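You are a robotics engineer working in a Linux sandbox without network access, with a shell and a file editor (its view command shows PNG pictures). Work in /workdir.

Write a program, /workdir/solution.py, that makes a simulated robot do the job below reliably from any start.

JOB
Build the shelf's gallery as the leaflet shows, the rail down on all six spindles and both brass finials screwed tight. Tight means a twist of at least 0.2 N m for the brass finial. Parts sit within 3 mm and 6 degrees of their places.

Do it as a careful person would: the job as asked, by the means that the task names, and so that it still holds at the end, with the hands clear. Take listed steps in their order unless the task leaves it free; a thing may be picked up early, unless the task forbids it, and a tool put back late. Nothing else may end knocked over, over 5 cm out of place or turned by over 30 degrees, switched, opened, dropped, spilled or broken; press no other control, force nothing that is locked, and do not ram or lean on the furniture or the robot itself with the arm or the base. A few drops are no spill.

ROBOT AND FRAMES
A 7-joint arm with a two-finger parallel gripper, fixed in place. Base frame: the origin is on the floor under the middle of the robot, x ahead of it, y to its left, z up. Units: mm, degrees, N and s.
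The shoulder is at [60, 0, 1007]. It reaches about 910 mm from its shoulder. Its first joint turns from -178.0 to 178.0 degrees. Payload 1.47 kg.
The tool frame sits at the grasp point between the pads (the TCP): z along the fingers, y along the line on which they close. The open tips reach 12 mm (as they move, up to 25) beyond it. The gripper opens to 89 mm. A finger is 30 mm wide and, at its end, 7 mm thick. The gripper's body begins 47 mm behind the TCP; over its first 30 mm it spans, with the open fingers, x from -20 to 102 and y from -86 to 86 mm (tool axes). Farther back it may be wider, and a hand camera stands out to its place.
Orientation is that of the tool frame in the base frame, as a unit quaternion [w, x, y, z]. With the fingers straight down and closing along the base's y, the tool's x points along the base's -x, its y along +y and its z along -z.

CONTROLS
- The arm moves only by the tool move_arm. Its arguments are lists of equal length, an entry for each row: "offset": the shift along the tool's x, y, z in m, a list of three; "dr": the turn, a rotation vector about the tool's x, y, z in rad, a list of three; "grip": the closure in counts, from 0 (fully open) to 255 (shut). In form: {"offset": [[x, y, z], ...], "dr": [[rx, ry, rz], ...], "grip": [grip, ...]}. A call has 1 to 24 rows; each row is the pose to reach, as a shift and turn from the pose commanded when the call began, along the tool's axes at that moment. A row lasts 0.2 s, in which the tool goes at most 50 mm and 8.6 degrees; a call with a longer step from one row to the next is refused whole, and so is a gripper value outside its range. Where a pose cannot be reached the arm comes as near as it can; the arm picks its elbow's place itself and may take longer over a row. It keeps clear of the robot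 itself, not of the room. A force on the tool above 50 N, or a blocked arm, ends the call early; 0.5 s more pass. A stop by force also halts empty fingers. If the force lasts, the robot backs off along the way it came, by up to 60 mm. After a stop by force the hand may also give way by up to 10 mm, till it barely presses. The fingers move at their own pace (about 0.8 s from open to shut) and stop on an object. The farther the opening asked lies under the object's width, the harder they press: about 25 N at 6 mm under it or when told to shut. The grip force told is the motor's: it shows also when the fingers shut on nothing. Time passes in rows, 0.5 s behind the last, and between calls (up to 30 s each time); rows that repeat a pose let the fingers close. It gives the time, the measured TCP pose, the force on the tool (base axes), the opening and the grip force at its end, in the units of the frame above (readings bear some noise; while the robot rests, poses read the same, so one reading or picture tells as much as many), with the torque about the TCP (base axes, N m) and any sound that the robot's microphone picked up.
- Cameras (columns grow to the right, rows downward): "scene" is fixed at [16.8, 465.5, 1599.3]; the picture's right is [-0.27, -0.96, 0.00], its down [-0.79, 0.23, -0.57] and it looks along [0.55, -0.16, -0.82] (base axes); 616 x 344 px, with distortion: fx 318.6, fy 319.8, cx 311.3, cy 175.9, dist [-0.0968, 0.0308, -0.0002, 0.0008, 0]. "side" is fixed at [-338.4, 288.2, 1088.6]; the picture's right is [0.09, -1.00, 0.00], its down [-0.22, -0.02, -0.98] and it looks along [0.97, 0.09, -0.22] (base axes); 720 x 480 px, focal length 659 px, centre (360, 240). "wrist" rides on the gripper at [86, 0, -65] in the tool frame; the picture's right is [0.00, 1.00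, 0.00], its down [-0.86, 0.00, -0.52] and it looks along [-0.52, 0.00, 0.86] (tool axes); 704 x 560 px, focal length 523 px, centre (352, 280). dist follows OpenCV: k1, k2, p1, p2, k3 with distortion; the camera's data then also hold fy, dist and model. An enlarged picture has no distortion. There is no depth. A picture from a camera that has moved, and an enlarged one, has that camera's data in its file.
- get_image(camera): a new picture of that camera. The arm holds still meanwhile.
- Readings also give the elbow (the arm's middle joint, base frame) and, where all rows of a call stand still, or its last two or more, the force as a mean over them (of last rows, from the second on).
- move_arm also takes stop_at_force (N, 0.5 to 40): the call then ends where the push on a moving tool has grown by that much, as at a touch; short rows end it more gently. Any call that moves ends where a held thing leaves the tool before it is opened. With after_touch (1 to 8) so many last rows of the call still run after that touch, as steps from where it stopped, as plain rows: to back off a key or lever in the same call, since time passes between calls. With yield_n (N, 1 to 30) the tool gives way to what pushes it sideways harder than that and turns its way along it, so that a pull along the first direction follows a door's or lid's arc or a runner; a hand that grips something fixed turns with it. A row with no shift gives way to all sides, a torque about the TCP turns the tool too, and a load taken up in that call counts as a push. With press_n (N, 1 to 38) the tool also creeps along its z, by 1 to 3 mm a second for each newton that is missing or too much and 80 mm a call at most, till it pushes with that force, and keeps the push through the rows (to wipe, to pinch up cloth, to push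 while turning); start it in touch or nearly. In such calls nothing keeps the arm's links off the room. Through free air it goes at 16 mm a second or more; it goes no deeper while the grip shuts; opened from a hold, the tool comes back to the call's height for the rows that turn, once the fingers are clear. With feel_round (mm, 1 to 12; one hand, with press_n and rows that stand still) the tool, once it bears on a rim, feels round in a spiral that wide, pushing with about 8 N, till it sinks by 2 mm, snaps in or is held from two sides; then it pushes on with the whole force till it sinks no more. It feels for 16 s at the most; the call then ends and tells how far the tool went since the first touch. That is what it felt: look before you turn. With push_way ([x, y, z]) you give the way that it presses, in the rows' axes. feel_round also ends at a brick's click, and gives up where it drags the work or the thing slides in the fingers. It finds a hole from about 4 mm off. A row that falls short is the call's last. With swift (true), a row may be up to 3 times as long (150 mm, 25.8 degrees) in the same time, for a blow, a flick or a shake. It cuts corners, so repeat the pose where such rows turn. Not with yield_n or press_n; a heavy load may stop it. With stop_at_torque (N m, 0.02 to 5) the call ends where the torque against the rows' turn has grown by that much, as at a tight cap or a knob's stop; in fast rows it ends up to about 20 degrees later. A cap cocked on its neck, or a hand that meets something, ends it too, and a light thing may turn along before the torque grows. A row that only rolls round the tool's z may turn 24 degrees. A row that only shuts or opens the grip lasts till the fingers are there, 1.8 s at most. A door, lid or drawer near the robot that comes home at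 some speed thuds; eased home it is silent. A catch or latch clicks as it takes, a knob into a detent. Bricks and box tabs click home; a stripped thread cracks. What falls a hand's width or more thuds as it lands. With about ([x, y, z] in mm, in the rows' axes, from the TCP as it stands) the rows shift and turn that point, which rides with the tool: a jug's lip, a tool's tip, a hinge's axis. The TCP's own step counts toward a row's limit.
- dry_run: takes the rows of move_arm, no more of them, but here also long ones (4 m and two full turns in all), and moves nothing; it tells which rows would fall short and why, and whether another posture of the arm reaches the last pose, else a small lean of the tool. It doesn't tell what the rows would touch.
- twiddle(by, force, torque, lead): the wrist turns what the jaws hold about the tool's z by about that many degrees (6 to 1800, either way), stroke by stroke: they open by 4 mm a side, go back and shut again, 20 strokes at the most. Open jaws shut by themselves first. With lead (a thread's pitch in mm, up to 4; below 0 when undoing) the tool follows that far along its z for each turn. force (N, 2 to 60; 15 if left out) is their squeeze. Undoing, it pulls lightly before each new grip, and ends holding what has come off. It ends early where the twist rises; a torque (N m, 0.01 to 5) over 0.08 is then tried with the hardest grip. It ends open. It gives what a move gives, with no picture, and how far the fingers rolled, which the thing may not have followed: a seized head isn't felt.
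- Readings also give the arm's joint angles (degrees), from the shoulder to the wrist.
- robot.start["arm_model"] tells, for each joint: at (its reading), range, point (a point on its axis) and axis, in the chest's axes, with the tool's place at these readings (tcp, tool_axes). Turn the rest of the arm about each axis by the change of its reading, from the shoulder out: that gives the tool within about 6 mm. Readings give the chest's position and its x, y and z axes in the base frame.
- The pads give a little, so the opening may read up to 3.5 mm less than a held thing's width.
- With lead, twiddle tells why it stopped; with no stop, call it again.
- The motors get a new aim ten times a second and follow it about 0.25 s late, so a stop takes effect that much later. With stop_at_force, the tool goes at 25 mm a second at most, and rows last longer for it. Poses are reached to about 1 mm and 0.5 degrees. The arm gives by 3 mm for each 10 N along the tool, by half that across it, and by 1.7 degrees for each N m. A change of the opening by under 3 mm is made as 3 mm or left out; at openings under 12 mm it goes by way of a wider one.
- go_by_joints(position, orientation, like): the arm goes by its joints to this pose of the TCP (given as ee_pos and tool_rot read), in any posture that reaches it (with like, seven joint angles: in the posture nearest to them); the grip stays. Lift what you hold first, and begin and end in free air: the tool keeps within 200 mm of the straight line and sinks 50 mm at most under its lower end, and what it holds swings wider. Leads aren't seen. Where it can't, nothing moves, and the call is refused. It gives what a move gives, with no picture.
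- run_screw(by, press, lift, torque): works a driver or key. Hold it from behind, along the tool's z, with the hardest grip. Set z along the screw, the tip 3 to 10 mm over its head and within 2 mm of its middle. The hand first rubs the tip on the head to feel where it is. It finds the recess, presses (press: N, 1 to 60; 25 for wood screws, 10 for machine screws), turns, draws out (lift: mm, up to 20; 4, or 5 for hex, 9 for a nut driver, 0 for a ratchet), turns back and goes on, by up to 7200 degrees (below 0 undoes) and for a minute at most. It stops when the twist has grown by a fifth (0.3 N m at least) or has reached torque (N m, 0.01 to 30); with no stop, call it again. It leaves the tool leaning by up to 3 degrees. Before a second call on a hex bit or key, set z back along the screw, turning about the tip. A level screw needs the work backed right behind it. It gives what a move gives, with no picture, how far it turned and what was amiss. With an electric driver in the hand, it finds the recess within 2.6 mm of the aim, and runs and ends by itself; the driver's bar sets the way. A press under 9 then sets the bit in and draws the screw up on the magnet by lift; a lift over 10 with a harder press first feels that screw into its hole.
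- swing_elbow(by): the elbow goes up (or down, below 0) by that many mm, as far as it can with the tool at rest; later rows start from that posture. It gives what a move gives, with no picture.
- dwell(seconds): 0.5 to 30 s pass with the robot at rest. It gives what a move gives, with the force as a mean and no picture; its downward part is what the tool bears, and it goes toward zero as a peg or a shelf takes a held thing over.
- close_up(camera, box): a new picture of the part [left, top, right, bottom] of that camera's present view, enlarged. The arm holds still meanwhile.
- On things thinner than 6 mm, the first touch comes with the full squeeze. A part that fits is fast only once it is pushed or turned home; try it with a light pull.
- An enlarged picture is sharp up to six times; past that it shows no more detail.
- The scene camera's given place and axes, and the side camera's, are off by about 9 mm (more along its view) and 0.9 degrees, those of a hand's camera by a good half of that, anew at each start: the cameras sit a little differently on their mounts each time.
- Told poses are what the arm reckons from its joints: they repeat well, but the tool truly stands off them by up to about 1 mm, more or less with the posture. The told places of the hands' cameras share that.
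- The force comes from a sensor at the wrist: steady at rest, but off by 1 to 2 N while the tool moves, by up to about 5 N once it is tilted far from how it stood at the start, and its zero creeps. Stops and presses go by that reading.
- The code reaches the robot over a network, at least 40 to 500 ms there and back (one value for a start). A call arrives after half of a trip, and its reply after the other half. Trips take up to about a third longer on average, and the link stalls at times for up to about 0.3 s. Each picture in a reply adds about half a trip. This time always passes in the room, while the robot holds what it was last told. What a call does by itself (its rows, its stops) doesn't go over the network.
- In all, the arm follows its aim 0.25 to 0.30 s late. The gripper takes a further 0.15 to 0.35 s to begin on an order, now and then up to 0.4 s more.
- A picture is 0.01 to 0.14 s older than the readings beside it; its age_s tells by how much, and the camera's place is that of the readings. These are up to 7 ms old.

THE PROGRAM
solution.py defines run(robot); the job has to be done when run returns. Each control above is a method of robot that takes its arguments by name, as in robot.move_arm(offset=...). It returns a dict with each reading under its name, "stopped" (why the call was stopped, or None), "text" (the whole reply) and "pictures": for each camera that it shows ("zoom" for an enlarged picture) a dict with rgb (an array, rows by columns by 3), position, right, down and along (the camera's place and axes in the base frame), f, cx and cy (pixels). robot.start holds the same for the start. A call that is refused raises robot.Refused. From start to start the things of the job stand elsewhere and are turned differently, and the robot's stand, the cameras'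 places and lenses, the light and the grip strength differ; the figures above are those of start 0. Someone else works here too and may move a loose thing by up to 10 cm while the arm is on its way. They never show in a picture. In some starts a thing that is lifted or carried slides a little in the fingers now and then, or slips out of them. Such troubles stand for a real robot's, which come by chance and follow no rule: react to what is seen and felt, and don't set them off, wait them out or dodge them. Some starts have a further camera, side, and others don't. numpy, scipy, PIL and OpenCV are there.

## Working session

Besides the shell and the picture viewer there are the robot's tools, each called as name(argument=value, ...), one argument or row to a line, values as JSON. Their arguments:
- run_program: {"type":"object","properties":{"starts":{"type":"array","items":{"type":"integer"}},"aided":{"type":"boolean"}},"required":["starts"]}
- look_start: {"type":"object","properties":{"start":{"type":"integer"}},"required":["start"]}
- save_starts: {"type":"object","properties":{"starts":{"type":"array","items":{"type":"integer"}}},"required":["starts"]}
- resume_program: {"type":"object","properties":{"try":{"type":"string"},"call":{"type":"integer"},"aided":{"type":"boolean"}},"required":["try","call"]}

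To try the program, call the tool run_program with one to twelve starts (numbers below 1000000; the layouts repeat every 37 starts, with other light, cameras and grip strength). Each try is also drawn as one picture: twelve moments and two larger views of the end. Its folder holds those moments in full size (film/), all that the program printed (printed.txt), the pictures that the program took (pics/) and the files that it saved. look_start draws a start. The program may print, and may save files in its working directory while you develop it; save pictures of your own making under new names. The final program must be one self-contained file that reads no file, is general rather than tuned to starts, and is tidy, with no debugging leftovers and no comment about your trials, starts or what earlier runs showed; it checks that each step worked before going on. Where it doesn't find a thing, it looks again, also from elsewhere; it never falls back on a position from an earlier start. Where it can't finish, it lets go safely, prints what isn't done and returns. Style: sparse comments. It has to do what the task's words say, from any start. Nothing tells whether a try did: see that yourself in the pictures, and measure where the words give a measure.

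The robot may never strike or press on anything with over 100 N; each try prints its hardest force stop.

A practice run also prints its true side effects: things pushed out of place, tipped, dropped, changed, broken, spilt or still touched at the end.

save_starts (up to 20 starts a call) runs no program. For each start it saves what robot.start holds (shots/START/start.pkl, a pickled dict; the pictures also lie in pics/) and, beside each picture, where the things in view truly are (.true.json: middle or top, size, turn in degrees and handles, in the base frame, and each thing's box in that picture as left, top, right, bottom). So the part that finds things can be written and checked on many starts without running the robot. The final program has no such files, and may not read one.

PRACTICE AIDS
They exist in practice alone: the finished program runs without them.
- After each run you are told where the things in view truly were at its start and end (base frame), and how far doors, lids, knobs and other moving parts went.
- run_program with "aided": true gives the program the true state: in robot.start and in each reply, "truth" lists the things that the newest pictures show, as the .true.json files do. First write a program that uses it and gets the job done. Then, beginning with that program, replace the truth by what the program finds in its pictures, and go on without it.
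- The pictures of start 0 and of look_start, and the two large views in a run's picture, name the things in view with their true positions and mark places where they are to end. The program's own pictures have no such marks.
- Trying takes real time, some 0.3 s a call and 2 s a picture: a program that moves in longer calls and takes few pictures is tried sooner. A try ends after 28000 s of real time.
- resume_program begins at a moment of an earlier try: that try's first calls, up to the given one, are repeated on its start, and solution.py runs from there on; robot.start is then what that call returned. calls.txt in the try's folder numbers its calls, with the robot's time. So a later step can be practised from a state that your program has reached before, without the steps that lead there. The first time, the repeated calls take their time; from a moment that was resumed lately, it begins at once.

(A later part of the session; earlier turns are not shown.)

```bash
cd /workdir && cat src/d_space.py src/e_arm.py
```

```text
def hand_boxes(opening):
    """The hand as boxes in tool axes, one side of its mirror plane: lows and highs."""
    y, z = opening / 2, tip_reach(opening)
    boxes = np.array([
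        (-15.2, y, z - 42, 15.2, y + 7, z), (-8.5, y, z - 42, 8.5, y + 14, z - 7),
        (-16, y, z - 72, 16, y + 21, z - 38), (-13, y, z - 90, 13, y + 37, z - 51), (-10, y, z - 100, 10, y + 54, z - 62),
        (-29, -55, -80, 29, 55, -45), (-36, -56, -115, 36, 56, -80), (-44, -54, -190, 44, 54, -115),
        (-64, -22, -133, -30, 22, -82), (70, -25, -111, 119, 25, -59), (30, -13, -145, 92, 13, -88)])
    return boxes[:, :3], boxes[:, 3:]


def box_distance(points, low, high):
    d = np.maximum(low - points, points - high)
    return np.linalg.norm(np.maximum(d, 0), axis=-1) + np.minimum(d.max(-1), 0)


def box_edges(corners, step):
    low, high = corners.min(0), corners.max(0)
    spans = [np.linspace(a, b, int((b - a) / step) + 2) for a, b in zip(low, high)]
    return np.vstack([box(*[spans[k] if k == axis else (low[k], high[k]) for k in range(3)]) for axis in range(3)])


class Solid:
    """An obstacle: a box, given by its corners, or else points on its outside."""

    def __init__(self, T, points):
        self.bounds = (points.min(0), points.max(0)) if len(points) == 8 else None
        self.points = apply(T, box_edges(points, 5) if self.bounds else points)
        self.back = inv(T)
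        self.middle = (self.points.min(0) + self.points.max(0)) / 2
        self.radius = np.linalg.norm(self.points - self.middle, axis=1).max()

    def distance(self, points):
        if self.bounds:
            return box_distance(apply(self.back, points), *self.bounds)
        return cdist(points, self.points).min(1)


class Space:
    """The table's height and the things on it, for keeping the arm clear."""

    def __init__(self, table):
        self.table = table
        self.solids = {}

    def near(self, P, reach, skip=()):
        return [s for name, s in self.solids.items() if name not in skip and norm(s.middle - P) < s.radius + reach]

    def hand_clearance(self, T, opening, skip=(), load=None):
        low, high = hand_boxes(opening)
        corners = np.concatenate([np.where(k, high, low) for k in box((0, 1), (0, 1), (0, 1))])
        corners = apply(T, np.vstack([corners, corners * [1, -1, 1]]))
        least = corners[:, 2].min() - self.table
        solids = self.near(apply(T, [0, 0, -60]), 190, skip)
        if solids and least > -1:
            points = apply(inv(T), np.vstack([s.points for s in solids]))
            points[:, 1] = np.abs(points[:, 1])
            points = points[np.all((points > low.min(0) - 30) & (points < high.max(0) + 30), 1)]
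            least = min([least, box_distance(points[:, None], low, high).min(initial=30)]
                        + [s.distance(corners).min() for s in solids if s.bounds])
        if load is not None:
            least = min(least, self.load_clearance(apply(T, load), skip))
        return least

    def load_clearance(self, points, skip=()):
        middle = points.mean(0)
        solids = self.near(middle, np.linalg.norm(points - middle, axis=1).max() + 30, skip)
        return min([points[:, 2].min() - self.table] + [s.distance(points).min() for s in solids])

    def arm_clearance(self, frames):
        elbow, wrist, flange = frames[3, :3, 3], frames[5, :3, 3], apply(frames[6], [0, 0, -200])
        bend = wrist - 180 * frames[4, :3, 2]
        points = np.vstack([np.linspace(elbow, bend, 3), np.linspace(bend, wrist, 4), np.linspace(wrist, flange, 3)])
        boxes = [s for s in self.near(wrist, 400) if s.bounds]
        return min([points[:, 2].min() - self.table - 45] + [s.distance(points).min() for s in boxes]) - 62

    def hidden(self, eye, points, skip=()):
        """Which of the points lie behind another thing, seen from eye."""
        out = np.zeros(len(points), bool)
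        rays = unit(points - eye)
        far = np.linalg.norm(points - eye, axis=1)
        for s in self.near(points.mean(0), 200, skip):
            if not s.bounds:
                along = rays @ (s.points - eye).T
                off = np.sum((s.points - eye) ** 2, 1) - along ** 2
                out |= np.any((off < 9) & (along < far[:, None] - 3), 1)
            else:
                o, d = apply(s.back, eye), rays @ s.back[:3, :3].T + 1e-9
                a, b = (s.bounds[0] - o) / d, (s.bounds[1] - o) / d
                enter, leave = np.minimum(a, b).max(1), np.maximum(a, b).min(1)
                out |= (leave - enter > 2) & (enter < far - 4)
        return out


class Trouble(Exception):
    """A step didn't work; the caller looks again and retries."""


def downward(p, camera_bearing, tilt=0):
    """A tool pose with the fingers down and the camera toward a bearing; tilt raises the camera's side."""
    x = heading(camera_bearing)
    return pose(np.column_stack([x, np.cross(x, UP), -UP]) @ turn([0, 1, 0], tilt), p)


class Arm:
    FULL = 88.8

    def __init__(self, robot, space):
        self.robot, self.space = robot, space
        self.model = Kinematics(robot.start)
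        self.lens = Lens()
        self.load = None
        self.read(robot.start)
        self.aim = self.pose.copy()
        self.counts = self.counts_for(self.opening)

    def read(self, reply):
        w, x, y, z = reply['tool_rot']
        self.pose = pose(Rotation.from_quat([x, y, z, w]).as_matrix(), reply['ee_pos'])
        self.q = np.array(reply['joint angles'], float)
        self.opening = float(reply['width'])
        self.force, self.torque = np.array(reply['wrist_force']), np.array(reply['ft_torque'])
        self.stopped = reply.get('stopped') or ''
        self.text = reply['text']

    def counts_for(self, opening):
        return int(np.clip(round((self.FULL - opening) / 0.3483), 0, 255))

    def look(self):
        return View(self.robot.get_image(camera='wrist')['pictures']['wrist'], self.lens, self.opening)

    def rows(self, poses, counts=None, **options):
        """Runs through the poses; returns whether the call ran to its end."""
        counts = counts or [self.counts] * len(poses)
        steps = [inv(self.aim) @ T for T in poses]
        self.read(self.robot.move_arm(offset=[(D[:3, 3] / 1000).tolist() for D in steps],
                                      dr=[rotvec(D[:3, :3]).tolist() for D in steps], grip=counts, **options))
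        self.counts = counts[-1]
        miss, twist = gap(self.pose, poses[-1])
        if 'press_n' in options or 'yield_n' in options:
            self.settle()
        elif self.stopped or miss > 2.5 + 0.35 * norm(self.force) or twist > 2 + 2 * norm(self.torque):
            path = [self.aim] + list(poses)
            path = [blend(A, B, t) for A, B in zip(path, path[1:]) for t in np.linspace(0, 1, 21)]
            self.settle()
            nearest = min(path, key=lambda T: np.dot(gap(T, self.aim), (1, 1)))
            if np.dot(gap(nearest, self.aim), (1, 1)) < 2.5:
                self.aim = nearest
            self.stopped = self.stopped or 'fell short'
        else:
            self.aim = poses[-1].copy()
        return not self.stopped

    def settle(self):
        """Takes the commanded pose from the readings, allowing for how far the arm gives."""
        z = self.pose[:3, 2]
        push = self.force if norm(self.force) > 3 else np.zeros(3)
        self.aim = shifted(self.pose, -0.15 * (push + (push @ z) * z))

    def line(self, T, step=25, **options):
        distance, twist = gap(self.aim, T)
        n = max(1, math.ceil(distance / step), math.ceil(twist / 7))
        return self.follow([blend(self.aim, T, (i + 1) / n) for i in range(n)], **options)

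    def follow(self, poses, **options):
        return all(self.rows(poses[i:i + 24], **options) for i in range(0, len(poses), 24))

    def shift(self, v, step=25, **options):
        return self.line(shifted(self.aim, v), step, **options)

    def touch(self, T, force=3.0, step=4):
        """Goes toward T; returns whether it met something on the way."""
        return not self.line(T, step, stop_at_force=force) and 'force' in self.stopped

    def open_to(self, opening):
        if self.counts != self.counts_for(opening):
            self.rows([self.aim] * 2, [self.counts_for(opening)] * 2)

    def strain(self, q):
        """How awkward postures are."""
        q = np.atleast_2d(q)
        over = np.maximum(np.abs(q - [0, 20, 0, 95, 0, 55, 0]) - [120, 60, 40, 55, 70, 65, 140], 0)
        return 0.3 * np.abs(q[:, 2]) + 0.1 * np.abs(q[:, 4]) + over @ [2, 1, 1, 3, 1, 1.5, 1.5]

    def posture(self, T, near=None, fine=False):
        """The best posture for a pose and its cost, or None."""
        Q = self.model.postures(T, np.arange(-172, 173, 1.0 if fine else 4.0))
        Q = Q[(Q[:, 3] > 30) & (np.abs(Q[:, 2]) < 110) & (Q[:, 5] > -50)]
        if not len(Q):
            return None, math.inf
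        cost = self.strain(Q)
        rank = cost if near is None else 0.3 * cost + np.abs(Q - near).sum(1)
        return Q[np.argmin(rank)], cost[np.argmin(rank)]

    def reachable(self, poses):
        """The cost of passing through the poses in one posture."""
        q, worst = self.posture(poses[0])
        for T in poses[1:]:
            if q is None:
                break
            last, (q, cost) = q, self.posture(T, q)
            worst = math.inf if q is None or np.abs(q - last).max() > 50 else max(worst, cost)
        return worst

    def lowest(self, T):
        low, high = hand_boxes(self.opening)
        points = np.concatenate([np.where(k, high, low) for k in box((0, 1), (0, 1), (0, 1))])
        points = np.vstack([points, points * [1, -1, 1]] + ([] if self.load is None else [self.load]))
        return apply(T, points)[:, 2].min()

    def raised(self, q, height):
        T = self.model.frames(q)[0, -1]
        rise = height - self.lowest(T)
        if rise < 5:
            return q
        for back in (0, 30, 70, 130):
            up, _ = self.posture(shifted(T, rise * UP - back * unit(flat(T[:3, 3] - self.model.shoulder))), q, True)
            if up is not None:
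                return up
        return q

    def room(self, a, b, margin):
        """Whether the straight way in joint angles from a to b stays clear."""
        ends = self.model.frames(np.array([a, b]))[:, -1]
        distance, twist = gap(*ends)
        n = int(distance / 15 + twist / (3 if self.load is not None else 7) + np.abs(a - b).max() / 10) + 2
        clear = [self.space.hand_clearance(T, self.opening, load=self.load) for T in ends]
        for t, F in zip(np.linspace(0, 1, n), self.model.frames(np.linspace(a, b, n))):
            need = min(margin, clear[0] - 2 + 0.2 * t * distance, clear[1] - 2 + 0.2 * (1 - t) * distance)
            if self.space.hand_clearance(F[-1], self.opening, load=self.load) < need or self.space.arm_clearance(F) < 0:
                return False
        return True

    def route(self, goal):
        ends = self.model.frames(np.array([self.q, goal]))[:, -1]
        distance, twist = gap(*ends)
        if distance < 70 and np.abs(goal - self.q).max() < 50 and self.room(self.q, goal, 12):
            return [goal]
        for height in (115, 150, 200, 290):
            a, b = (self.raised(q, self.space.table + height) for q in (self.q, goal))
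            if not (self.room(self.q, a, 12) and self.room(b, goal, 12)):
                continue
            if self.room(a, b, 12):
                return [a, b, goal]
            for lift in (15, 30):
                middle = (a + b) / 2 - [0, lift, 0, 0, 0, lift, 0]
                if self.room(a, middle, 12) and self.room(middle, b, 12):
                    return [a, middle, b, goal]
        raise Trouble('no clear way for the arm')

    def jump(self, q, T=None, splits=3):
        T = self.model.frames(q)[0, -1] if T is None else T
        x, y, z, w = Rotation.from_matrix(T[:3, :3]).as_quat()
        try:
            self.read(self.robot.go_by_joints(position=T[:3, 3].tolist(), orientation=[w, x, y, z], like=q.tolist()))
        except self.robot.Refused:
            if not splits:
                raise Trouble('the arm cannot take that posture')
            self.jump((self.q + q) / 2, None, splits - 1)
            return self.jump(q, T, splits - 1)
        self.aim = T.copy()
        if self.stopped or gap(self.pose, T)[0] > 4:
            self.settle()
            raise Trouble('the arm was stopped: ' + self.stopped)

    def travel(self, T):
        """Goes to a pose through free air, over the things on the table."""
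        goal, _ = self.posture(T, fine=True)
        if goal is None:
            raise Trouble('out of reach')
        for q in self.route(goal)[:-1]:
            if np.abs(q - self.q).max() > 1 and np.abs(q - goal).max() > 1e-6:
                self.jump(q)
        self.jump(goal, T)

    def aimed(self, P, distance, camera_bearing, tilt):
        """The tool pose from which the camera has P in the middle of its picture."""
        T = downward(np.zeros(3), camera_bearing, tilt)
        return shifted(T, P - apply(T @ CAMERA @ self.lens.mount, [0, -0.06 * distance, distance]))

    def viewpoint(self, points, distance, slant=30, skip=(), apart=(), toward=None):
        """A pose to see the points from, slant degrees off the vertical, at an angle to the eyes in apart."""
        P = points.mean(0)
        here = bearing(self.aim[:3, 0]) if toward is None else toward
        options = []
        for swing in range(-180, 180, 20):
            for tilt in (-20, -5, 10, 25, 40, 55):
                for far in (distance, distance * 1.35):
                    T = self.aimed(P, far, here + swing, tilt)
                    eye = apply(T, CAMERA[:3, 3])
                    cost = abs(swing) * (0.1 if toward is None else 0.6) + abs(angle(eye - P, UP) - slant) + (far - distance) / 4
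                    options.append((cost + sum(3 * max(0, 38 - angle(eye - P, e - P)) for e in apart), T, eye))
        best, least = None, math.inf
        for cost, T, eye in sorted(options, key=lambda o: o[0]):
            if cost >= least:
                break
            cost += 0.5 * self.posture(T)[1]
            if cost < least and self.space.hand_clearance(T, self.opening, load=self.load) > 20:
                cost += 150 * self.space.hidden(eye, points, skip).mean()
                if cost < least:
                    best, least = T, cost
        if best is None:
            raise Trouble('no place to look from')
        return best
```

```bash
cd /workdir && cat src/f_find.py src/g_scene.py
```

```text
class Part:
    def __init__(self, kind, T):
        self.kind, self.pose = kind, T

    @property
    def centre(self):
        return self.pose[:3, 3]

    @property
    def axis(self):
        return self.pose[:3, 2]


def hole_contour(view, T, centres, radius):
    points, normals = [np.zeros((0, 3))], [np.zeros((0, 2))]
    for centre in centres:
        rim = ring(radius, 0, 16) + centre
        if view.sees(apply(T, rim), 6).all():
            points.append(rim)
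            normals.append(unit(view.project(apply(T, rim + ring(0.1, 0, 16))) - view.project(apply(T, rim))))
    return np.vstack(points), np.vstack(normals), 'dark'


def visible(view, T, contour, space=None, skip=()):
    """The contour without what the fingers or other things hide."""
    out = []
    for points, normals, tint in contour:
        world = apply(T, points)
        keep = view.sees(world, 4)
        if space and keep.any():
            keep[keep] = ~space.hidden(view.eye, world[keep], skip)
        out.append((points[keep], normals[keep], tint))
    return out


def fit_block(views, T0, corners, tint, reaches, spreads=(6, 6, 1.5, 3), space=None, skip=()):
    """Fits a box that lies flat."""
    return fit(lambda x: slid(T0, x), spreads, views,
               lambda view, T: visible(view, T, [(*outline(view, T, [corners], 5), tint)], space, skip), reaches)


def fit_part(views, part, reaches, spreads=(5, 5, 5, 12, 12), space=None):
    T, share = fit(lambda x: nudged(part.pose, x), spreads, views,
                   lambda view, T: visible(view, T, part.kind.contour(view, T), space, [part]), reaches)
    return Part(part.kind, T), share


def find_row(views, level, seated, railed):
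    """Roughly where the shelf's row is, from its holes and rods and from what already stands on it."""
    plan = Plan(views, level)
    if railed:
        return plan.match(rail_pattern(plan, level + 66), level, range(0, 180, 1))

    def widened(image_of, z):
        def image(view):
            scale = view.scale(view.on_level(view.centre, level))
            return cv2.dilate(image_of(view, scale), np.ones((int(12 * scale) | 1,) * 2, np.uint8))
        return plan.layer(image, level + z)

    holes = widened(lambda view, scale: ramp(view.spots(scale), 0.4, 0.7), 0)
    layers = {tint: widened(lambda view, _: view.colour(tint), 40) for tint in ('brass', 'green', 'white')}
    terms = []
    for k, (x, _, _) in enumerate(SLOTS):
        layer = layers[ROW[k].tint] if k in seated else layers['brass'] if ROW[k] is POST else holes
        terms.append((layer, 1 / 8, (x - 3, x + 3, -3, 3)))
        terms += [(layer, -1 / 16, (x + d - 3, x + d + 3, -3, 3)) for d in (-26, 26)]
    terms.append((layers['white'], -0.5 * (not seated), (-150, 150, -8, 8)))
    return plan.match(terms, level, np.arange(0, 360 if seated else 180, 1.5))


def hole_centres(view, row):
    """The slots whose holes show in a picture, with the holes' middles."""
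    scale = view.scale(row[:3, 3])
    spots = view.spots(scale) * view.free
    _, _, stats, centres = cv2.connectedComponentsWithStats((spots > 0.4).astype(np.uint8))
    area, longest = stats[:, 4] / scale ** 2, stats[:, 2:4].max(1) / scale
    centres = centres[(area > 12) & (area < 70) & (longest < 12)]
    out = []
    for slot in SLOTS[1:-1]:
        P = apply(row, slot)
        off = np.linalg.norm(view.on_level(centres, P[2]) - P, axis=1)
        if len(off) and off.min() < 20:
            middle = centres[off.argmin()]
            rim = view.project(P + ring(HOLE_RADIUS, 0, 24)) - view.project(P)
            normals = unit(np.roll(rim, -1, 0) - np.roll(rim, 1, 0))[:, ::-1] * [-1, 1]
            for _ in range(2):
                offset, _ = find_edges(view, middle + rim, normals, 'dark', 2)
                middle = middle + np.linalg.lstsq(normals, offset, rcond=None)[0]
            if view.sees(view.on_level(middle + 1.5 * rim, P[2]), 2).all():
                out.append((slot, middle))
    return out


def calibrate(views, row):
    """The camera's mount and the row's pose, from the holes seen from several sides, and the fit's error in pixels."""
    sightings = [(view, slot, uv) for view in views for slot, uv in hole_centres(view, row)]
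    if len(sightings) < 14:
        return np.eye(4), row, math.inf

    def misses(x):
        mount, T = nudged(np.eye(4), x[:6]), slid(row, x[6:])
        seen = [(view, apply(inv(view.told @ mount) @ T, slot), uv) for view, slot, uv in sightings]
        return np.concatenate([c[:2] / c[2] * view.f + view.centre - uv for view, c, uv in seen] + [x[:3] / 30])

    result = least_squares(misses, np.zeros(10), loss='soft_l1', f_scale=0.5)
    return nudged(np.eye(4), result.x[:6]), slid(row, result.x[6:]), np.percentile(np.abs(result.fun), 85)


def rail_pattern(plan, level):
    white = plan.layer(lambda view: view.colour('white'), level)
    return [(white, 1, (-197, 197, -6, 6))] + [(white, -0.5, (-200, 200, y, y + 10)) for y in (-28, 18)] \
        + [(white, -0.05, (x, x + 15, -6, 6)) for x in (-218, 203)]


def rail_contour(view, T):
    return [(*outline(view, T, [RAIL], 3), 'white')]


def fit_rail(views, T0, rolls, space=None):
    """The best fit of the rail, begun from several rolls about its length."""
    def fitted(start, reaches):
        return fit(lambda x: nudged(start, x), (8, 8, 8, 25, 3, 3), views,
                   lambda view, T: visible(view, T, rail_contour(view, T), space, ['rail']), reaches)
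    best = max((fitted(nudged(T0, [0, 0, 0, roll]), (7, 4, 2, 1.2)) for roll in rolls), key=lambda r: r[1])
    return fitted(best[0], (2, 1, 0.7))


def find_table(plan, table):
    """The outline of as much of the table's top as the pictures show."""
    brown = cv2.blur(plan.layer(lambda view: view.colour('brown'), table), (7, 7)) > 0.45
    brown = cv2.morphologyEx(brown.astype(np.uint8), cv2.MORPH_OPEN, np.ones((7, 7), np.uint8))
    _, labels, stats, _ = cv2.connectedComponentsWithStats(brown)
    large = (stats[:, 4] * plan.CELL ** 2 > 20000)[labels] & (brown > 0)
    return cv2.boxPoints(cv2.minAreaRect(plan.grid[large][:, :2].astype(np.float32)))


def within(outline, P):
    """How far a point lies inside an outline."""
    return cv2.pointPolygonTest(outline, (float(P[0]), float(P[1])), True)


def find_leaflet(plan, table, shelf):
    def paper(view):
        size = int(14 * view.scale(view.on_level(view.centre, table))) | 1
        return cv2.morphologyEx(view.colour('white'), cv2.MORPH_CLOSE, np.ones((size, size), np.uint8))
    white = plan.layer(paper, table)
    terms = [(white, 0.6, (-205, 205, 3, 25)), (white, 0.4, (-205, 205, 25, 100)), (white, -1, (-210, 210, -25, -3)),
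             (white, -0.1, (-240, -213, -10, 25)), (white, -0.1, (213, 240, -10, 25))]
    T, score = plan.match(terms, table, bearing(shelf[:3, 3]) - 90 + np.arange(-70, 71, 1.5))
    return T if score > 0.6 else None


def find_boards(plan, table, taken, rail):
    """The boards that show, as corners and pose; taken is where none can lie, rail where one may be hidden."""
    level = table + BOARD_HEIGHT
    grey = plan.layer(lambda view: view.colour('grey') + 0.8 * view.colour('white'), level)
    boards = []
    for corners in (SPINDLE_BOARD, SPINDLE_BOARD, RAIL_BOARD):
        x, y, _ = corners.max(0)
        inner = np.where(rail, 0.6, grey * (1 - taken)).astype(np.float32)
        outer = np.where(rail | taken, 0.3, grey).astype(np.float32)
        T, score = plan.match([(inner, 1, (-x, x, -y, y))] + surround(outer, -1, x, y, 12), level, range(0, 180, 2))
        T, share = fit_block(plan.views, T, corners, 'grey', (5, 2.5, 1.5), (6, 6, 1, 3))
        plan.q=getattr(plan,'q',[])+[(score,share)]
        if score > 0.1 and share > 0.25:
            boards.append((corners, T))
            taken = taken | plan.cover(T, corners)
    return boards


def templates(view, kind, R, P, scale, size):
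    """A part's silhouette and the band round it, drawn at scale pixels per millimetre."""
    shrink = scale / view.scale(P)
    shapes = [(view.project(apply(pose(R, P), p)) - view.project(P)) * shrink + size for p in kind.rough]
    inside = paint((2 * size + 1,) * 2, shapes)
    band = cv2.dilate(inside, np.ones((7, 7), np.uint8)) - cv2.dilate(inside, np.ones((3, 3), np.uint8))
    return inside.astype(np.float32), band.astype(np.float32)


def guesses(tint):
    """The ways in which a part of that colour may rest: kind, turn and height of its middle above the support."""
    for kind in (WHITE, GREEN, POST, FINIAL):
        if kind.tint == tint:
            yield kind, np.eye(3), -kind.foot + (10 if kind in (WHITE, GREEN) else 0)
            for tilt in kind.tilts:
                for deg in range(0, 180, 15) if kind.reversible else range(0, 360, 30):
                    yield kind, turn(UP, deg) @ turn([0, 1, 0], tilt), kind.resting_height(tilt)


def best_guesses(layers, tint, around, reach, table):
    """The parts of that colour near a point that explain most of the pictures, and how well they do."""
    scale, size = 0.7, 32
    half = size + int((reach + 30) * scale)
    span = np.arange(-reach, reach + 1, 1.5)
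    grid = box(span, span, (0, BOARD_HEIGHT, SHELF_HEIGHT)).reshape(len(span), -1, 3) + [around[0], around[1], table]
    patches = []
    for view, (evidence, own, unknown) in layers.items():
        if view.inside(view.project(around), -20 * view.scale(around)):
            shrink = scale / view.scale(around)
            M = np.column_stack([np.eye(2) * shrink, half - view.project(around) * shrink])
            evidence, own, unknown = (cv2.warpAffine(a, M, (2 * half + 1,) * 2) for a in (evidence, own, unknown))
            patches.append((view, M, (evidence * unknown, own * unknown, unknown)))
    found = []
    for kind, R, height in guesses(tint) if patches else ():
        score = seen = whole = 0
        for view, M, (evidence, own, known) in patches:
            inside, band = templates(view, kind, R, np.array([around[0], around[1], table + 5 + height]), scale, size)
            uv = view.project(grid + height * UP) @ M[:, :2].T + M[:, 2] - size
            gain, spill, area = (cv2.matchTemplate(a, b, cv2.TM_CCORR) for a, b in ((evidence, inside), (own, band), (known, inside)))
            score = score + sample(gain - 0.8 * spill * area / band.sum(), uv)
            seen, whole = seen + sample(area, uv), max(whole, inside.sum())
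        i = np.unravel_index(np.argmax(score), grid.shape[:2])
        found.append((score[i], Part(kind, pose(R, grid[i] + height * UP)), score[i] / max(seen[i], whole)))
    found.sort(key=lambda f: -f[0])
    return [(part, quality) for score, part, quality in found[:8] if score > 0.7 * found[0][0] and quality > 0.15]


def identify(views, layers, tint, around, table, space):
    """The part of that colour near a point, or None."""
    options = best_guesses(layers, tint, around, 40, table)
    options = options and best_guesses(layers, tint, options[0][0].centre, 10, table)
    fits = [(*fit_part(views, part, (4, 2, 1.2), space=space), quality) for part, quality in options if quality > 0.3]
    if fits:
        part, share, quality = max(fits, key=lambda f: f[1] + 0.3 * f[2])
        part.q=(quality,share)
        if share > (0.38 if tint == 'brass' else 0.5):
            return part


def find_parts(views, known, table, top, space=None):
    """The loose turned parts in the pictures; known lists the pose and pieces of what isn't one."""
    unknown = {view: view.free.astype(np.float32) for view in views}

    def explain(T, pieces, margin):
        for view in views:
            unknown[view] *= 1 - cv2.dilate(silhouette(view, T, pieces), np.ones((int(2 * margin * view.scale(T[:3, 3])) | 1,) * 2, np.uint8))

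    for T, pieces in known:
        explain(T, pieces, 3)
    parts = []
    for tint in ('green', 'brass', 'white'):
        seeds, layers = [], {}
        for view in views:
            own = view.colour(tint)
            other = np.max([view.colour(t) for t in ('green', 'brass', 'white') if t != tint], 0)
            layers[view] = (2 * own - 1 + other * (1 - own), own, unknown[view])
            scale = view.scale(view.on_level(view.centre, table + 35))
            own = cv2.resize(own * unknown[view], None, fx=0.5 / scale, fy=0.5 / scale, interpolation=cv2.INTER_AREA)
            blob = cv2.GaussianBlur(own, (0, 0), 2.2) - cv2.GaussianBlur(own, (0, 0), 8)
            for v, u in np.argwhere((blob > 0.25) & (blob == cv2.dilate(blob, np.ones((7, 7), np.uint8)))):
                seeds.append((blob[v, u], view, (np.array([u, v]) + 0.5) * 2 * scale - 0.5))
        failed = []
        for _, view, uv in sorted(seeds, key=lambda seed: -seed[0]):
            around = view.on_level(uv, table + (15 if tint == 'brass' else 35))
            while lookup(unknown[view], uv) and within(top, around) > -25 and not any(norm(around - P) < 15 for P in failed):
                part = identify(views, layers, tint, around, table, space)
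                if part and within(top, part.centre) > -5 and all(norm(part.centre - p.centre) > 10 for p in parts):
                    parts.append(part)
                    explain(part.pose, part.kind.rough, 2)
                else:
                    failed.append(around)
    return parts


class Scene:
    """Where the things are, kept up to date from wrist pictures, and how far the gallery is built."""

    def __init__(self, arm):
        self.arm, self.space = arm, arm.space
        self.shelf = self.rail = self.leaflet = self.top = None
        self.parts, self.boards = [], []
        self.seated, self.capped, self.railed = set(), set(), False

    def slot(self, k, height=0):
        return self.shelf @ pose(np.eye(3), SLOTS[k] + height * UP)

    def place_of(self, k):
        """Where the middle of the spindle or post of a slot belongs."""
        return self.slot(k, -ROW[k].foot)

    def rail_place(self):
        return shifted(self.shelf, (RAIL_LEVEL + RAIL[:, 2].max()) * UP)

    def finial_place(self, k):
        return self.slot(k, RAIL_LEVEL + np.ptp(RAIL[:, 2]) - FINIAL.foot)

    def missing(self, kind):
        """How many parts of a kind should lie about, less those that are known."""
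        needed = 2 - len(self.capped) if kind is FINIAL else sum(ROW[k] is kind for k in range(8) if k not in self.seated)
        return needed - sum(part.kind is kind for part in self.parts)

    def fixtures(self):
        """Name, pose and shape of all but the loose turned parts; a shape is a box's corners or a kind."""
        out = [('shelf', self.shelf, SHELF)] + [(('rod', k), self.slot(k), ROD) for k in (0, 7)]
        out += [(('seated', k), self.place_of(k), ROW[k]) for k in self.seated]
        out += [(('finial', k), self.finial_place(k), FINIAL) for k in self.capped]
        if self.railed or self.rail is not None:
            out.append(('rail', self.rail_place() if self.railed else self.rail, RAIL))
        if self.leaflet is not None:
            out += [('leaflet', self.leaflet, LEAFLET), ('sheet', self.leaflet @ SHEET_LEAN, SHEET)]
        for i, (corners, T) in enumerate(self.boards):
            blocks = BARS if corners is RAIL_BOARD else [HOLDER + p for p in HOLDERS]
            out += [(('board', i, j), T, block) for j, block in enumerate([corners] + blocks)]
        return out

    def furnish(self):
        things = self.fixtures() + [(part, part.pose, part.kind) for part in self.parts]
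        self.space.solids = {name: Solid(T, shape.points if isinstance(shape, Kind) else shape) for name, T, shape in things}

    def sweep(self, middle, stations):
        """Pictures from high up; a station is a radius and a bearing from middle."""
        views = []
        for radius, offset in stations:
            P = flat(self.arm.model.shoulder) + radius * heading(middle + offset) + self.space.table * UP
            self.arm.travel(self.arm.aimed(P, 450, middle + offset, 35 if radius > 600 else 25))
            views.append(self.arm.look())
        return views

    def overview(self, wide=False):
        stations = [(490, d) for d in (-38, -13, 13, 38)] + [(690, d) for d in (46, 23, 0, -23, -46)]
        if wide:
            stations = ([(530, d) for d in (-65, -45, -25, 0, 25, 45, 65)] + [(730, d) for d in (68, 52, 36, 18, -18, -36, -52, -68)]
                        + [(400, d) for d in (-40, 0, 40)])
        return self.sweep(bearing(self.shelf[:3, 3] - self.arm.model.shoulder), stations)

    def begin(self):
        """Finds the shelf, learns the camera's mount and the table's height on it, and finds the rest."""
        arm, lens = self.arm, self.arm.lens
        camera = arm.robot.start['pictures']['scene']
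        eye, ray = np.array(camera['position']), np.array(camera['along'])
        middle = bearing(eye + ray * (self.space.table - eye[2]) / ray[2] - arm.model.shoulder)
        arm.jump(arm.raised(arm.q, self.space.table + 320))
        views = []
        for station in [(radius, d) for radius in (530, 690) for d in (10, -10, 30, -30, 50, -50, 75, -75)]:
            views += self.sweep(middle, [station])
            self.shelf, score = find_row(views, self.space.table + SHELF_HEIGHT, (), False)
            if score > 0.8:
                break
        else:
            raise Trouble('the shelf is nowhere to be seen')
        wide = self.overview()
        self.shelf, _ = find_row(wide, self.shelf[2, 3], (), False)
        strip = apply(self.shelf, box(range(-160, 161, 8), (-14, 14), [0]))
        lens.pine = np.median(np.vstack([lookup(v.logs, v.project(strip))[v.sees(strip)] for v in wide]), 0)
        for view in wide:
            view.adopt(lens)
        self.leaflet = find_leaflet(Plan(wide, self.space.table), self.space.table, self.shelf)
        self.furnish()
        close = []
        out = bearing(self.shelf[:3, 1] * np.sign(self.shelf[:3, 1] @ (self.shelf[:3, 3] - arm.model.shoulder)))
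        for x, swing, tilt in ((0, -90, 0), (-100, 0, 0), (0, 0, 35), (100, 0, 0), (0, 90, 0)):
            arm.travel(arm.aimed(self.shelf[:3, 3] + x * heading(out + 90), 270, out + swing, tilt))
            close.append(arm.look())
        mount, row, error = calibrate(close, self.shelf)
        if error > 1.2:
            raise Trouble('the pictures of the shelf do not agree')
        lens.mount = lens.mount @ np.linalg.solve(lens.mount, mount)
        self.space.table = row[2, 3] - SHELF_HEIGHT
        for view in wide + close:
            view.adopt(lens)
        self.shelf = max((slid(row, [0, 0, 0, deg]) for deg in (0, 180)), key=lambda T: fit_block(close, T, SHELF, 'pine', (2, 1))[1])
        self.top = find_table(Plan(wide, self.space.table), self.space.table)
        self.take_stock(wide)

    def survey(self, wide=False):
        """Looks over the whole table again."""
        views = self.overview(wide)
        if not self.track_shelf(views):
            row, _ = find_row(views, self.space.table + SHELF_HEIGHT, self.seated, self.railed)
            row = row if row[:3, 0] @ self.shelf[:3, 0] > 0 else slid(row, [0, 0, 0, 180])
            self.shelf, self.space.solids = row, {}
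            if not self.track_shelf(views):
                raise Trouble('the shelf is not to be found')
        self.take_stock(views)

    def take_stock(self, views):
        table = self.space.table
        plan = Plan(views, table)
        self.leaflet = find_leaflet(plan, table, self.shelf)
        taken = plan.cover(self.shelf, SHELF) | (1 - plan.cover(np.eye(4), np.column_stack([self.top, np.zeros(4)])))
        if self.leaflet is not None:
            taken |= plan.cover(self.leaflet, LEAFLET * [1.3, 2, 1])
        self.rail = None
        if not self.railed:
            rough = max((plan.match(rail_pattern(plan, z), z, range(180)) for z in (table + 10, table + 28)), key=lambda m: m[1])
            rail, share = fit_rail(views, rough[0], (0, 45, 90, 135))
            self.rail = rail if rough[1] > 0.5 and share > 0.5 else None
        self.boards = find_boards(plan, table, taken, 0 * taken if self.rail is None else plan.cover(self.rail, RAIL * [1, 1.3, 1]))
        self.parts = []
        self.find_loose(views)
        self.boards = [(corners, T if corners is RAIL_BOARD else self.board_way(views, T)) for corners, T in self.boards]
        self.furnish()

    def board_way(self, views, T):
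        """A spindle board's pose, turned so that its holders are where spindles stand or holes show."""
        def signs(T):
            holes = apply(T, HOLDERS)
            standing = sum(any(norm(flat(p.centre - P)) < 8 and p.kind.pegged for p in self.parts) for P in holes)
            dark = [lookup(cv2.dilate(v.spots(v.scale(P)), np.ones((7, 7))), v.project(P)) for v in views for P in holes if v.sees(P)]
            return standing + 3 * np.mean(dark or [0])
        return max((T, slid(T, [0, 0, 0, 180])), key=signs)

    def find_loose(self, views):
        """Renews the loose parts that the pictures cover."""
        known = [(T, shape.rough if isinstance(shape, Kind) else [shape]) for name, T, shape in self.fixtures()
                 if name != 'shelf' and name[0] != 'board']
        found = find_parts(views, known, self.space.table, self.top)

        def covered(part):
            points = apply(part.pose, part.kind.points[::9])
            return sum(v.sees(points).all() and self.space.hidden(v.eye, points, [part]).mean() < 0.3 for v in views) >= 2

        def same(a, b):
            return norm(a.centre - b.centre) < 18 and a.kind.tint == b.kind.tint

        kept = [old for old in self.parts if not covered(old) and not any(same(old, new) and covered(new) for new in found)]
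        self.parts = kept + [new for new in found if not any(same(old, new) for old in kept) and (covered(new) or len(views) > 4)]
        self.furnish()

    def shelf_contour(self, view, T):
        free = [SLOTS[k] for k in range(1, 7) if k not in self.seated]
        contour = [(*outline(view, T, [SHELF], 5), 'pine'), hole_contour(view, T, [] if self.railed else free, HOLE_RADIUS)]
        for k in (0, 7):
            if k not in self.capped:
                foot = RAIL_LEVEL + 13 if self.railed else RAIL_LEVEL if k in self.seated else 0
                points, normals = outline(view, T, [p + SLOTS[k] for p in ROD.pieces], 1.5)
                contour.append((points[points[:, 2] > foot + 1], normals[points[:, 2] > foot + 1], 'brass'))
        return visible(view, T, contour, self.space, ['shelf', ('rod', 0), ('rod', 7)])

    def track_shelf(self, views):
        """Refines the shelf's pose; False if it isn't near where it was."""
        start = pose(self.shelf[:3, :3], [*self.shelf[:2, 3], self.space.table + SHELF_HEIGHT])
        T, share = fit(lambda x: slid(start, x), (3, 3, 0.5, 0.7), views, self.shelf_contour, (4, 2, 1, 0.7))
        self.q=share
        if share > 0.55:
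            self.shelf = T
            self.furnish()
        return share > 0.55

    def close_views(self, points, distance, skip, count=2, slant=30):
        views = []
        for _ in range(count):
            self.arm.travel(self.arm.viewpoint(points, distance, slant, skip, [v.eye for v in views]))
            views.append(self.arm.look())
        return views

    def inspect(self, part):
        """The part as it shows from close by, with what stands round it."""
        views = self.close_views(apply(part.pose, part.kind.points[::15]), 220, [part])
        self.find_loose(views)
        near = [p for p in self.parts if p.kind is part.kind and norm(p.centre - part.centre) < 45]
        if not near:
            raise Trouble('the %s is not where it was' % part.kind.name)
        part = min(near, key=lambda p: norm(p.centre - part.centre))
        part.pose = fit_part(views, part, (1.5, 0.8, 0.5), space=self.space)[0].pose
        self.furnish()
        return part

    def inspect_rail(self):
        """Measures the rail from both sides at both ends, and turns its z away from its blind holes."""
        views = []
        ends = sorted((-130, 130), key=lambda x: norm(apply(self.rail, [x, 0, 0]) - self.arm.pose[:3, 3]))
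        out = bearing(np.cross(UP, self.rail[:3, 0]) * np.sign(np.cross(UP, self.rail[:3, 0]) @ (self.rail[:3, 3] - self.arm.model.shoulder)))
        for x, tilts in zip(ends, ((-5, 62), (62, -5))):
            for tilt in tilts:
                self.arm.travel(self.arm.aimed(apply(self.rail, [x, 0, 0]), 260, out, tilt))
                views.append(self.arm.look())
        rail, share = fit_rail(views, self.rail, (0, 45, 90, 135), self.space)
        if share < 0.6 or norm(rail[:3, 3] - self.rail[:3, 3]) > 15:
            raise Trouble('the rail is not where it was')
        darkness = {1: [], -1: []}
        for view in views:
            spots = cv2.dilate(view.spots(view.scale(rail[:3, 3])), np.ones((5, 5)))
            for side in darkness:
                for P in apply(rail, SLOTS[1:-1] + [0, 0, side * 6.5]):
                    if angle(view.eye - P, side * rail[:3, 2]) < 65 and view.sees(P, 8) and not self.space.hidden(view.eye, P[None], ['rail'])[0]:
                        darkness[side].append(lookup(spots, view.project(P)))
        side = max(darkness, key=lambda s: len(darkness[s]))
        self.q=(share,{k:np.round(v,2) for k,v in darkness.items()})
        if len(darkness[side]) < 3:
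            raise Trouble('the faces of the rail do not show')
        holed = np.median(darkness[side]) > 0.12
        self.rail = nudged(rail, [0, 0, 0, 180]) if holed == (side > 0) else rail
        self.furnish()
```

```bash
cd /workdir && cat exp/dev.py exp/vlib.py exp/t_survey.py exp/e4.py tr.py mont.py; head -c 1500 exp/truth_tab.py; ls runs; ls shots/0 shots/0/*
```

```text
import pickle as _pk, functools as _ft, os as _os, time as _tm, traceback as _tb
np.set_printoptions(suppress=True,precision=2,linewidth=190)
_LOG=open('log.txt','w'); _print=print
def dbg(*a): _print(*a,file=_LOG,flush=True)
_PICS=[]
_TAG=['']
def tag(t): _TAG[0]=t
_oldlook=Arm.look
def _look(self,*a,**k):
    v=_oldlook(self,*a,**k)
    _PICS.append(dict(tag=_TAG[0],jpg=cv2.imencode('.png',v.rgb)[1] if KEEP else None,told=v.told,f=v.f,centre=v.centre,opening=v.opening,mount=self.mount,q=self.q)); v.n=len(_PICS)-1
    return v
Arm.look=_look
KEEP=True
def save(): _pk.dump(_PICS,open('pics.pkl','wb'))
def things(r,n): return [x for x in r['truth'] if n in x['name']]
import glob,pickle,sys,time
for f in sorted(glob.glob('/workdir/src/[a-y]_*.py')): exec(compile(open(f).read(),f,'exec'))
sys.path.insert(0,'/workdir')
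from mont import mont
np.set_printoptions(suppress=True,precision=2,linewidth=170)
def draw(view,T,cont,im=None):
    im=view.rgb.copy() if im is None else im
    for pts,nr,_ in cont:
        for u,n in zip(view.project(apply(T,pts)),nr):
            cv2.line(im,tuple((u*16).astype(int)),tuple(((u+3*n)*16).astype(int)),(255,0,255),1,cv2.LINE_AA,4)
    return im
def mkview(p,lens):
    T=p['told']
    v=View(dict(right=T[:3,0],down=T[:3,1],along=T[:3,2],position=T[:3,3],rgb=cv2.imdecode(p['jpg'],1),f=p['f'],cx=p['centre'][0]+.5,cy=p['centre'][1]+.5),lens,p['opening'])
    v.tag=p['tag']; return v
def load(d,tag=None,lens=None): return [mkview(p,lens or Lens()) for p in pickle.load(open(d+'/pics.pkl','rb')) if tag is None or p['tag'].startswith(tag)]
def ba_lens(s):
    M,S=pickle.load(open('/workdir/exp/ba.pkl','rb'))[s]; L=Lens(); L.mount=M
    P=apply(S,box(range(-160,161,20),(20,50,80),[0]))
    L.pine=np.median(np.vstack([lookup(v.logs,v.project(P[v.sees(P)])) for v in load(SETS[s],'holes',L)]),0); return L,S
from tr import truth
SETS={s:f'/workdir/runs/010_start{s}' for s in (1,4,16,20,26,35,7,23,36,19)}; SETS.update({s:f'/workdir/runs/009_start{s}' for s in (12,29)})
def true_row(s):
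    b=[x for x in truth(s) if 'pine' in x['name']][0]
    S=pose(turn(UP,b['yaw']),b['centre'][:2]+[762]); return S@pose(np.eye(3),[0,-36,0])
exec(open('exp/vlib.py').read())
for s,d in list(SETS.items())[:10]:
    L,S=ba_lens(s); V=load(d,'survey',L); t=truth(s); table=S[2,3]-22; t0=time.time()
    plan=Plan(V,table); lf=find_leaflet(plan,table,S); top=find_table(plan,table)
    R,sc=plan.match(rail_pattern(plan,table+16),table+16,range(0,180,1)); t1=time.time()
    R,sh=fit_rail(V,R,(0,45,90,135)); t2=time.time()
    taken=plan.cover(S,SHELF)|(1-plan.cover(np.eye(4),np.column_stack([top,np.zeros(4)])))|(plan.cover(lf,LEAFLET*[1.3,2,1]) if lf is not None else 0)
    B=[b for _,b in find_boards(plan,table,taken,plan.cover(R,RAIL*[1,1.3,1]))]; t3=time.time()
    tb=[x for x in t if 'board' in x['name'] and 'pine' not in x['name']]
    print(s,'boards',np.array(plan.q).ravel(),[None if b is None else round(min(norm(flat(b[:3,3]-x['centre'])) for x in tb),1) for b in B],top.round().ravel())
    known=[(R,[RAIL])]+[(shifted(S,apply(S,SLOTS[k])-S[:3,3]),ROD.rough) for k in (0,7)]+([(lf@SHEET_LEAN,[SHEET]),(lf,[LEAFLET])] if lf is not None else [])
    P=find_parts(V,known,table,top); t4=time.time()
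    o=[]
    for p in P:
        c=apply(p.pose,[0,0,-3.15 if p.kind is FINIAL else 0]); x=min(t,key=lambda x:norm(c-x['centre'])); e=norm(c-x['centre']); tl=angle(p.axis,UP); tl=min(tl,180-tl) if p.kind.reversible else tl
        if e>3.5 or abs(tl-x['tilt'])>5 or p.q[0]<.45 or p.q[1]<.6: o.append('%s%s %.1f/%.0f(%.2f %.2f)'%(p.kind.name[0],'' if p.kind.name.split()[0] in x['name'] else '!!',e,tl-x['tilt'],*p.q)+(str(c.round()) if e>20 else ''))
    print('   ',len(P),' '.join(o),'t %.1f'%(t4-t3))
def run(robot):
    sp=Space(740); a=Arm(robot,sp)
    b=things(robot.start,'pine')[0]
    s=[s for s in TRUTH if any('pine' in x[0] and x[1]==b['centre'] for x in TRUTH[s])][0]
    tr=TRUTH[s]
    for i,(n,c,y,t) in enumerate(tr):
        if 'leaf' in n: sp.solids[i]=Solid(pose(turn(UP,y),c),half=[210,96,133])
        elif 'board' not in n and 'rail' not in n: sp.solids[i]=Solid(pose(np.eye(3),c),half=[12,12,36])
    S=pose(turn(UP,b['yaw']),b['centre'][:2]+[751]); sp.solids['shelf']=Solid(S,half=[210,60,11])
    for k in (-1,1): sp.solids['rod',k]=Solid(pose(np.eye(3),apply(S,[182*k,-36,50])),half=[3,3,41])
    try:
        tag('survey')
        for r,az,d,tilt in [(490,z,450,25) for z in (7,32,57,82)]+[(690,z,450,35) for z in (90,67,44,21,-2)]:
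            a.travel(a.aimed(np.array([60,0,740])+r*heading(az),d,az,tilt)); a.look(); dbg(a.pose[:3,3],a.q)
        C=apply(S,[0,-36,11])
        tag('fing')
        a.travel(downward(apply(S,[-60,10,11+55]),-45))
        for w in (88.8,60,22):
            a.open_to(w); a.look(apply(a.pose,[0,0,12]),130 if w>80 else 100 if w>50 else 60)
        a.open_to(88.8)
        tag('holes')
        for x,az,tilt in ((-100,45,0),(100,45,0),(0,45,35),(0,-45,0),(0,135,0)):
            try: a.travel(a.aimed(apply(S,[x,-36,11]),270,az,tilt)); a.look()
            except Trouble as e: dbg(e)
        items=[(i,x) for i,x in enumerate(tr) if 'board' not in x[0] and 'leaf' not in x[0]]
        items.sort(key=lambda x:-bearing(x[1][1]))
        for i,(n,c,y,t) in items:
            eyes=[]
            if 'rail' in n:
                for x in (-165,165):
                    eyes=[]
                    for k in range(2):
                        P=np.array(c)+x*heading(y); tag(f'rail {i}')
                        a.travel(a.viewpoint(P[None],220,25,apart=eyes,toward=45 if k==0 else None)); eyes.append(a.look(P,130).eye)
                continue
            if 'spindle' in n and (i+s)%3: continue
            for k in range(2):
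                P=np.array(c); tag(f'part {i}')
                t0=_tm.time(); T=a.viewpoint(P+box([0],[0],[-10,0,10]),210,30,skip=[i],apart=eyes); t1=_tm.time()
                a.travel(T); eyes.append(a.look(P,100).eye); dbg(n,a.q,t1-t0)
    except Exception: dbg(_tb.format_exc())
    finally: save()
import json,glob
def truth(s):
    out=[]
    for c in ['scene','side','wrist']:
        try: t=json.load(open(f'shots/{s}/pics/000_{c}.true.json'))['things']
        except: continue
        for x in t:
            if not any(y['name']==x['name'] and y['centre']==x['centre'] for y in out): out.append(x)
    return out
import sys,cv2,numpy as np,pickle
def mont(ims,cols=3,w=480,out='v/a.png',rgb=True):
    h=int(w*560/704)
    t=[]
    for im in ims:
        s=min(w/im.shape[1],h/im.shape[0]); r=cv2.resize(im,None,fx=s,fy=s,interpolation=cv2.INTER_AREA if s<1 else cv2.INTER_LINEAR)
        c=np.zeros((h,w,3),np.uint8); c[:r.shape[0],:r.shape[1]]=r[:h,:w]; t.append(c)
    while len(t)%cols: t.append(np.zeros_like(t[0]))
    g=np.vstack([np.hstack(t[i:i+cols]) for i in range(0,len(t),cols)])
    cv2.imwrite(out,g[:,:,::-1] if rgb else g)
if __name__=='__main__':
    cols=int(sys.argv[1]); w=int(sys.argv[2])
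    mont([cv2.imread(f) for f in sys.argv[3:]],cols,w,rgb=False)
TRUTH={0: [('pine shelf board', [580.0, 386.0, 791.0], -45.0, 0), ('white gallery spindle', [268.0, 559.0, 787.0], -45.0, 0), ('green gallery spindle', [318.0, 509.0, 787.0], -45.0, 0), ('white gallery spindle', [311.0, 601.0, 787.0], -45.0, 0), ('gallery post', [310.0, 421.0, 768.0], 59.0, 0), ('white gallery spindle', [706.0, 105.0, 787.0], -55.0, 0), ('green gallery spindle', [746.0, 48.0, 787.0], -55.0, 0), ('white gallery spindle', [755.0, 139.0, 787.0], -55.0, 0), ('gallery post', [872.0, 215.0, 768.0], -155.0, 0), ('gallery rail', [506.0, 295.0, 746.0], -43.0, 0), ('brass finial', [374.0, 607.0, 761.0], -121.0, 92), ('brass finial', [792.0, 47.0, 761.0], 118.0, 92), ('rail board', [496.0, 235.0, 748.0], -45.0, 0), ('baluster board', [771.0, 108.0, 749.0], -55.0, 0)], 1: [('pine shelf board', [519.0, 396.0, 791.0], -49.0, 0), ('white gallery spindle', [237.0, 610.0, 787.0], -21.0, 0), ('green gallery spindle', [302.0, 585.0, 787.0], -21.0, 0), ('white gallery spindle', [258.0, 666.0, 787.0], -21.0, 0), ('gallery post', [332.0, 621.0, 777.0], -155.0, 0), ('white gallery spindle', [708.0, 82.0, 787.0], -35.0, 0), ('green gallery spindle', [766.0, 42.0, 787.0], -35.0, 0), ('white gallery spindle', [742.0, 131.0, 787.0], -35.0, 0), ('gallery post', [879.0, 146.0, 777.0], 20.0, 0), ('gallery rail', [394.0, 263.0, 763.0], -62.0, 0), ('brass finial', [107.0, 610.0, 752.0], 173.0, 92), ('brass finial', [785.0, 113.0, 761.0], 83.0, 92), ('rail board', [395.0, 245.0, 748.0], -48.003_start0
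004_start1
004_start2
004_start3
004_start5
005_start0
006_start0
007_start0
008_start0
009_start12
009_start29
010_start1
010_start16
010_start19
010_start20
010_start23
010_start26
010_start35
010_start36
010_start4
010_start7
shots/0/start.pkl

shots/0:
pics
start.pkl

shots/0/pics:
000_scene.json
000_scene.png
000_scene.true.json
000_side.json
000_side.png
000_side.true.json
000_wrist.json
000_wrist.png
000_wrist.true.json
```

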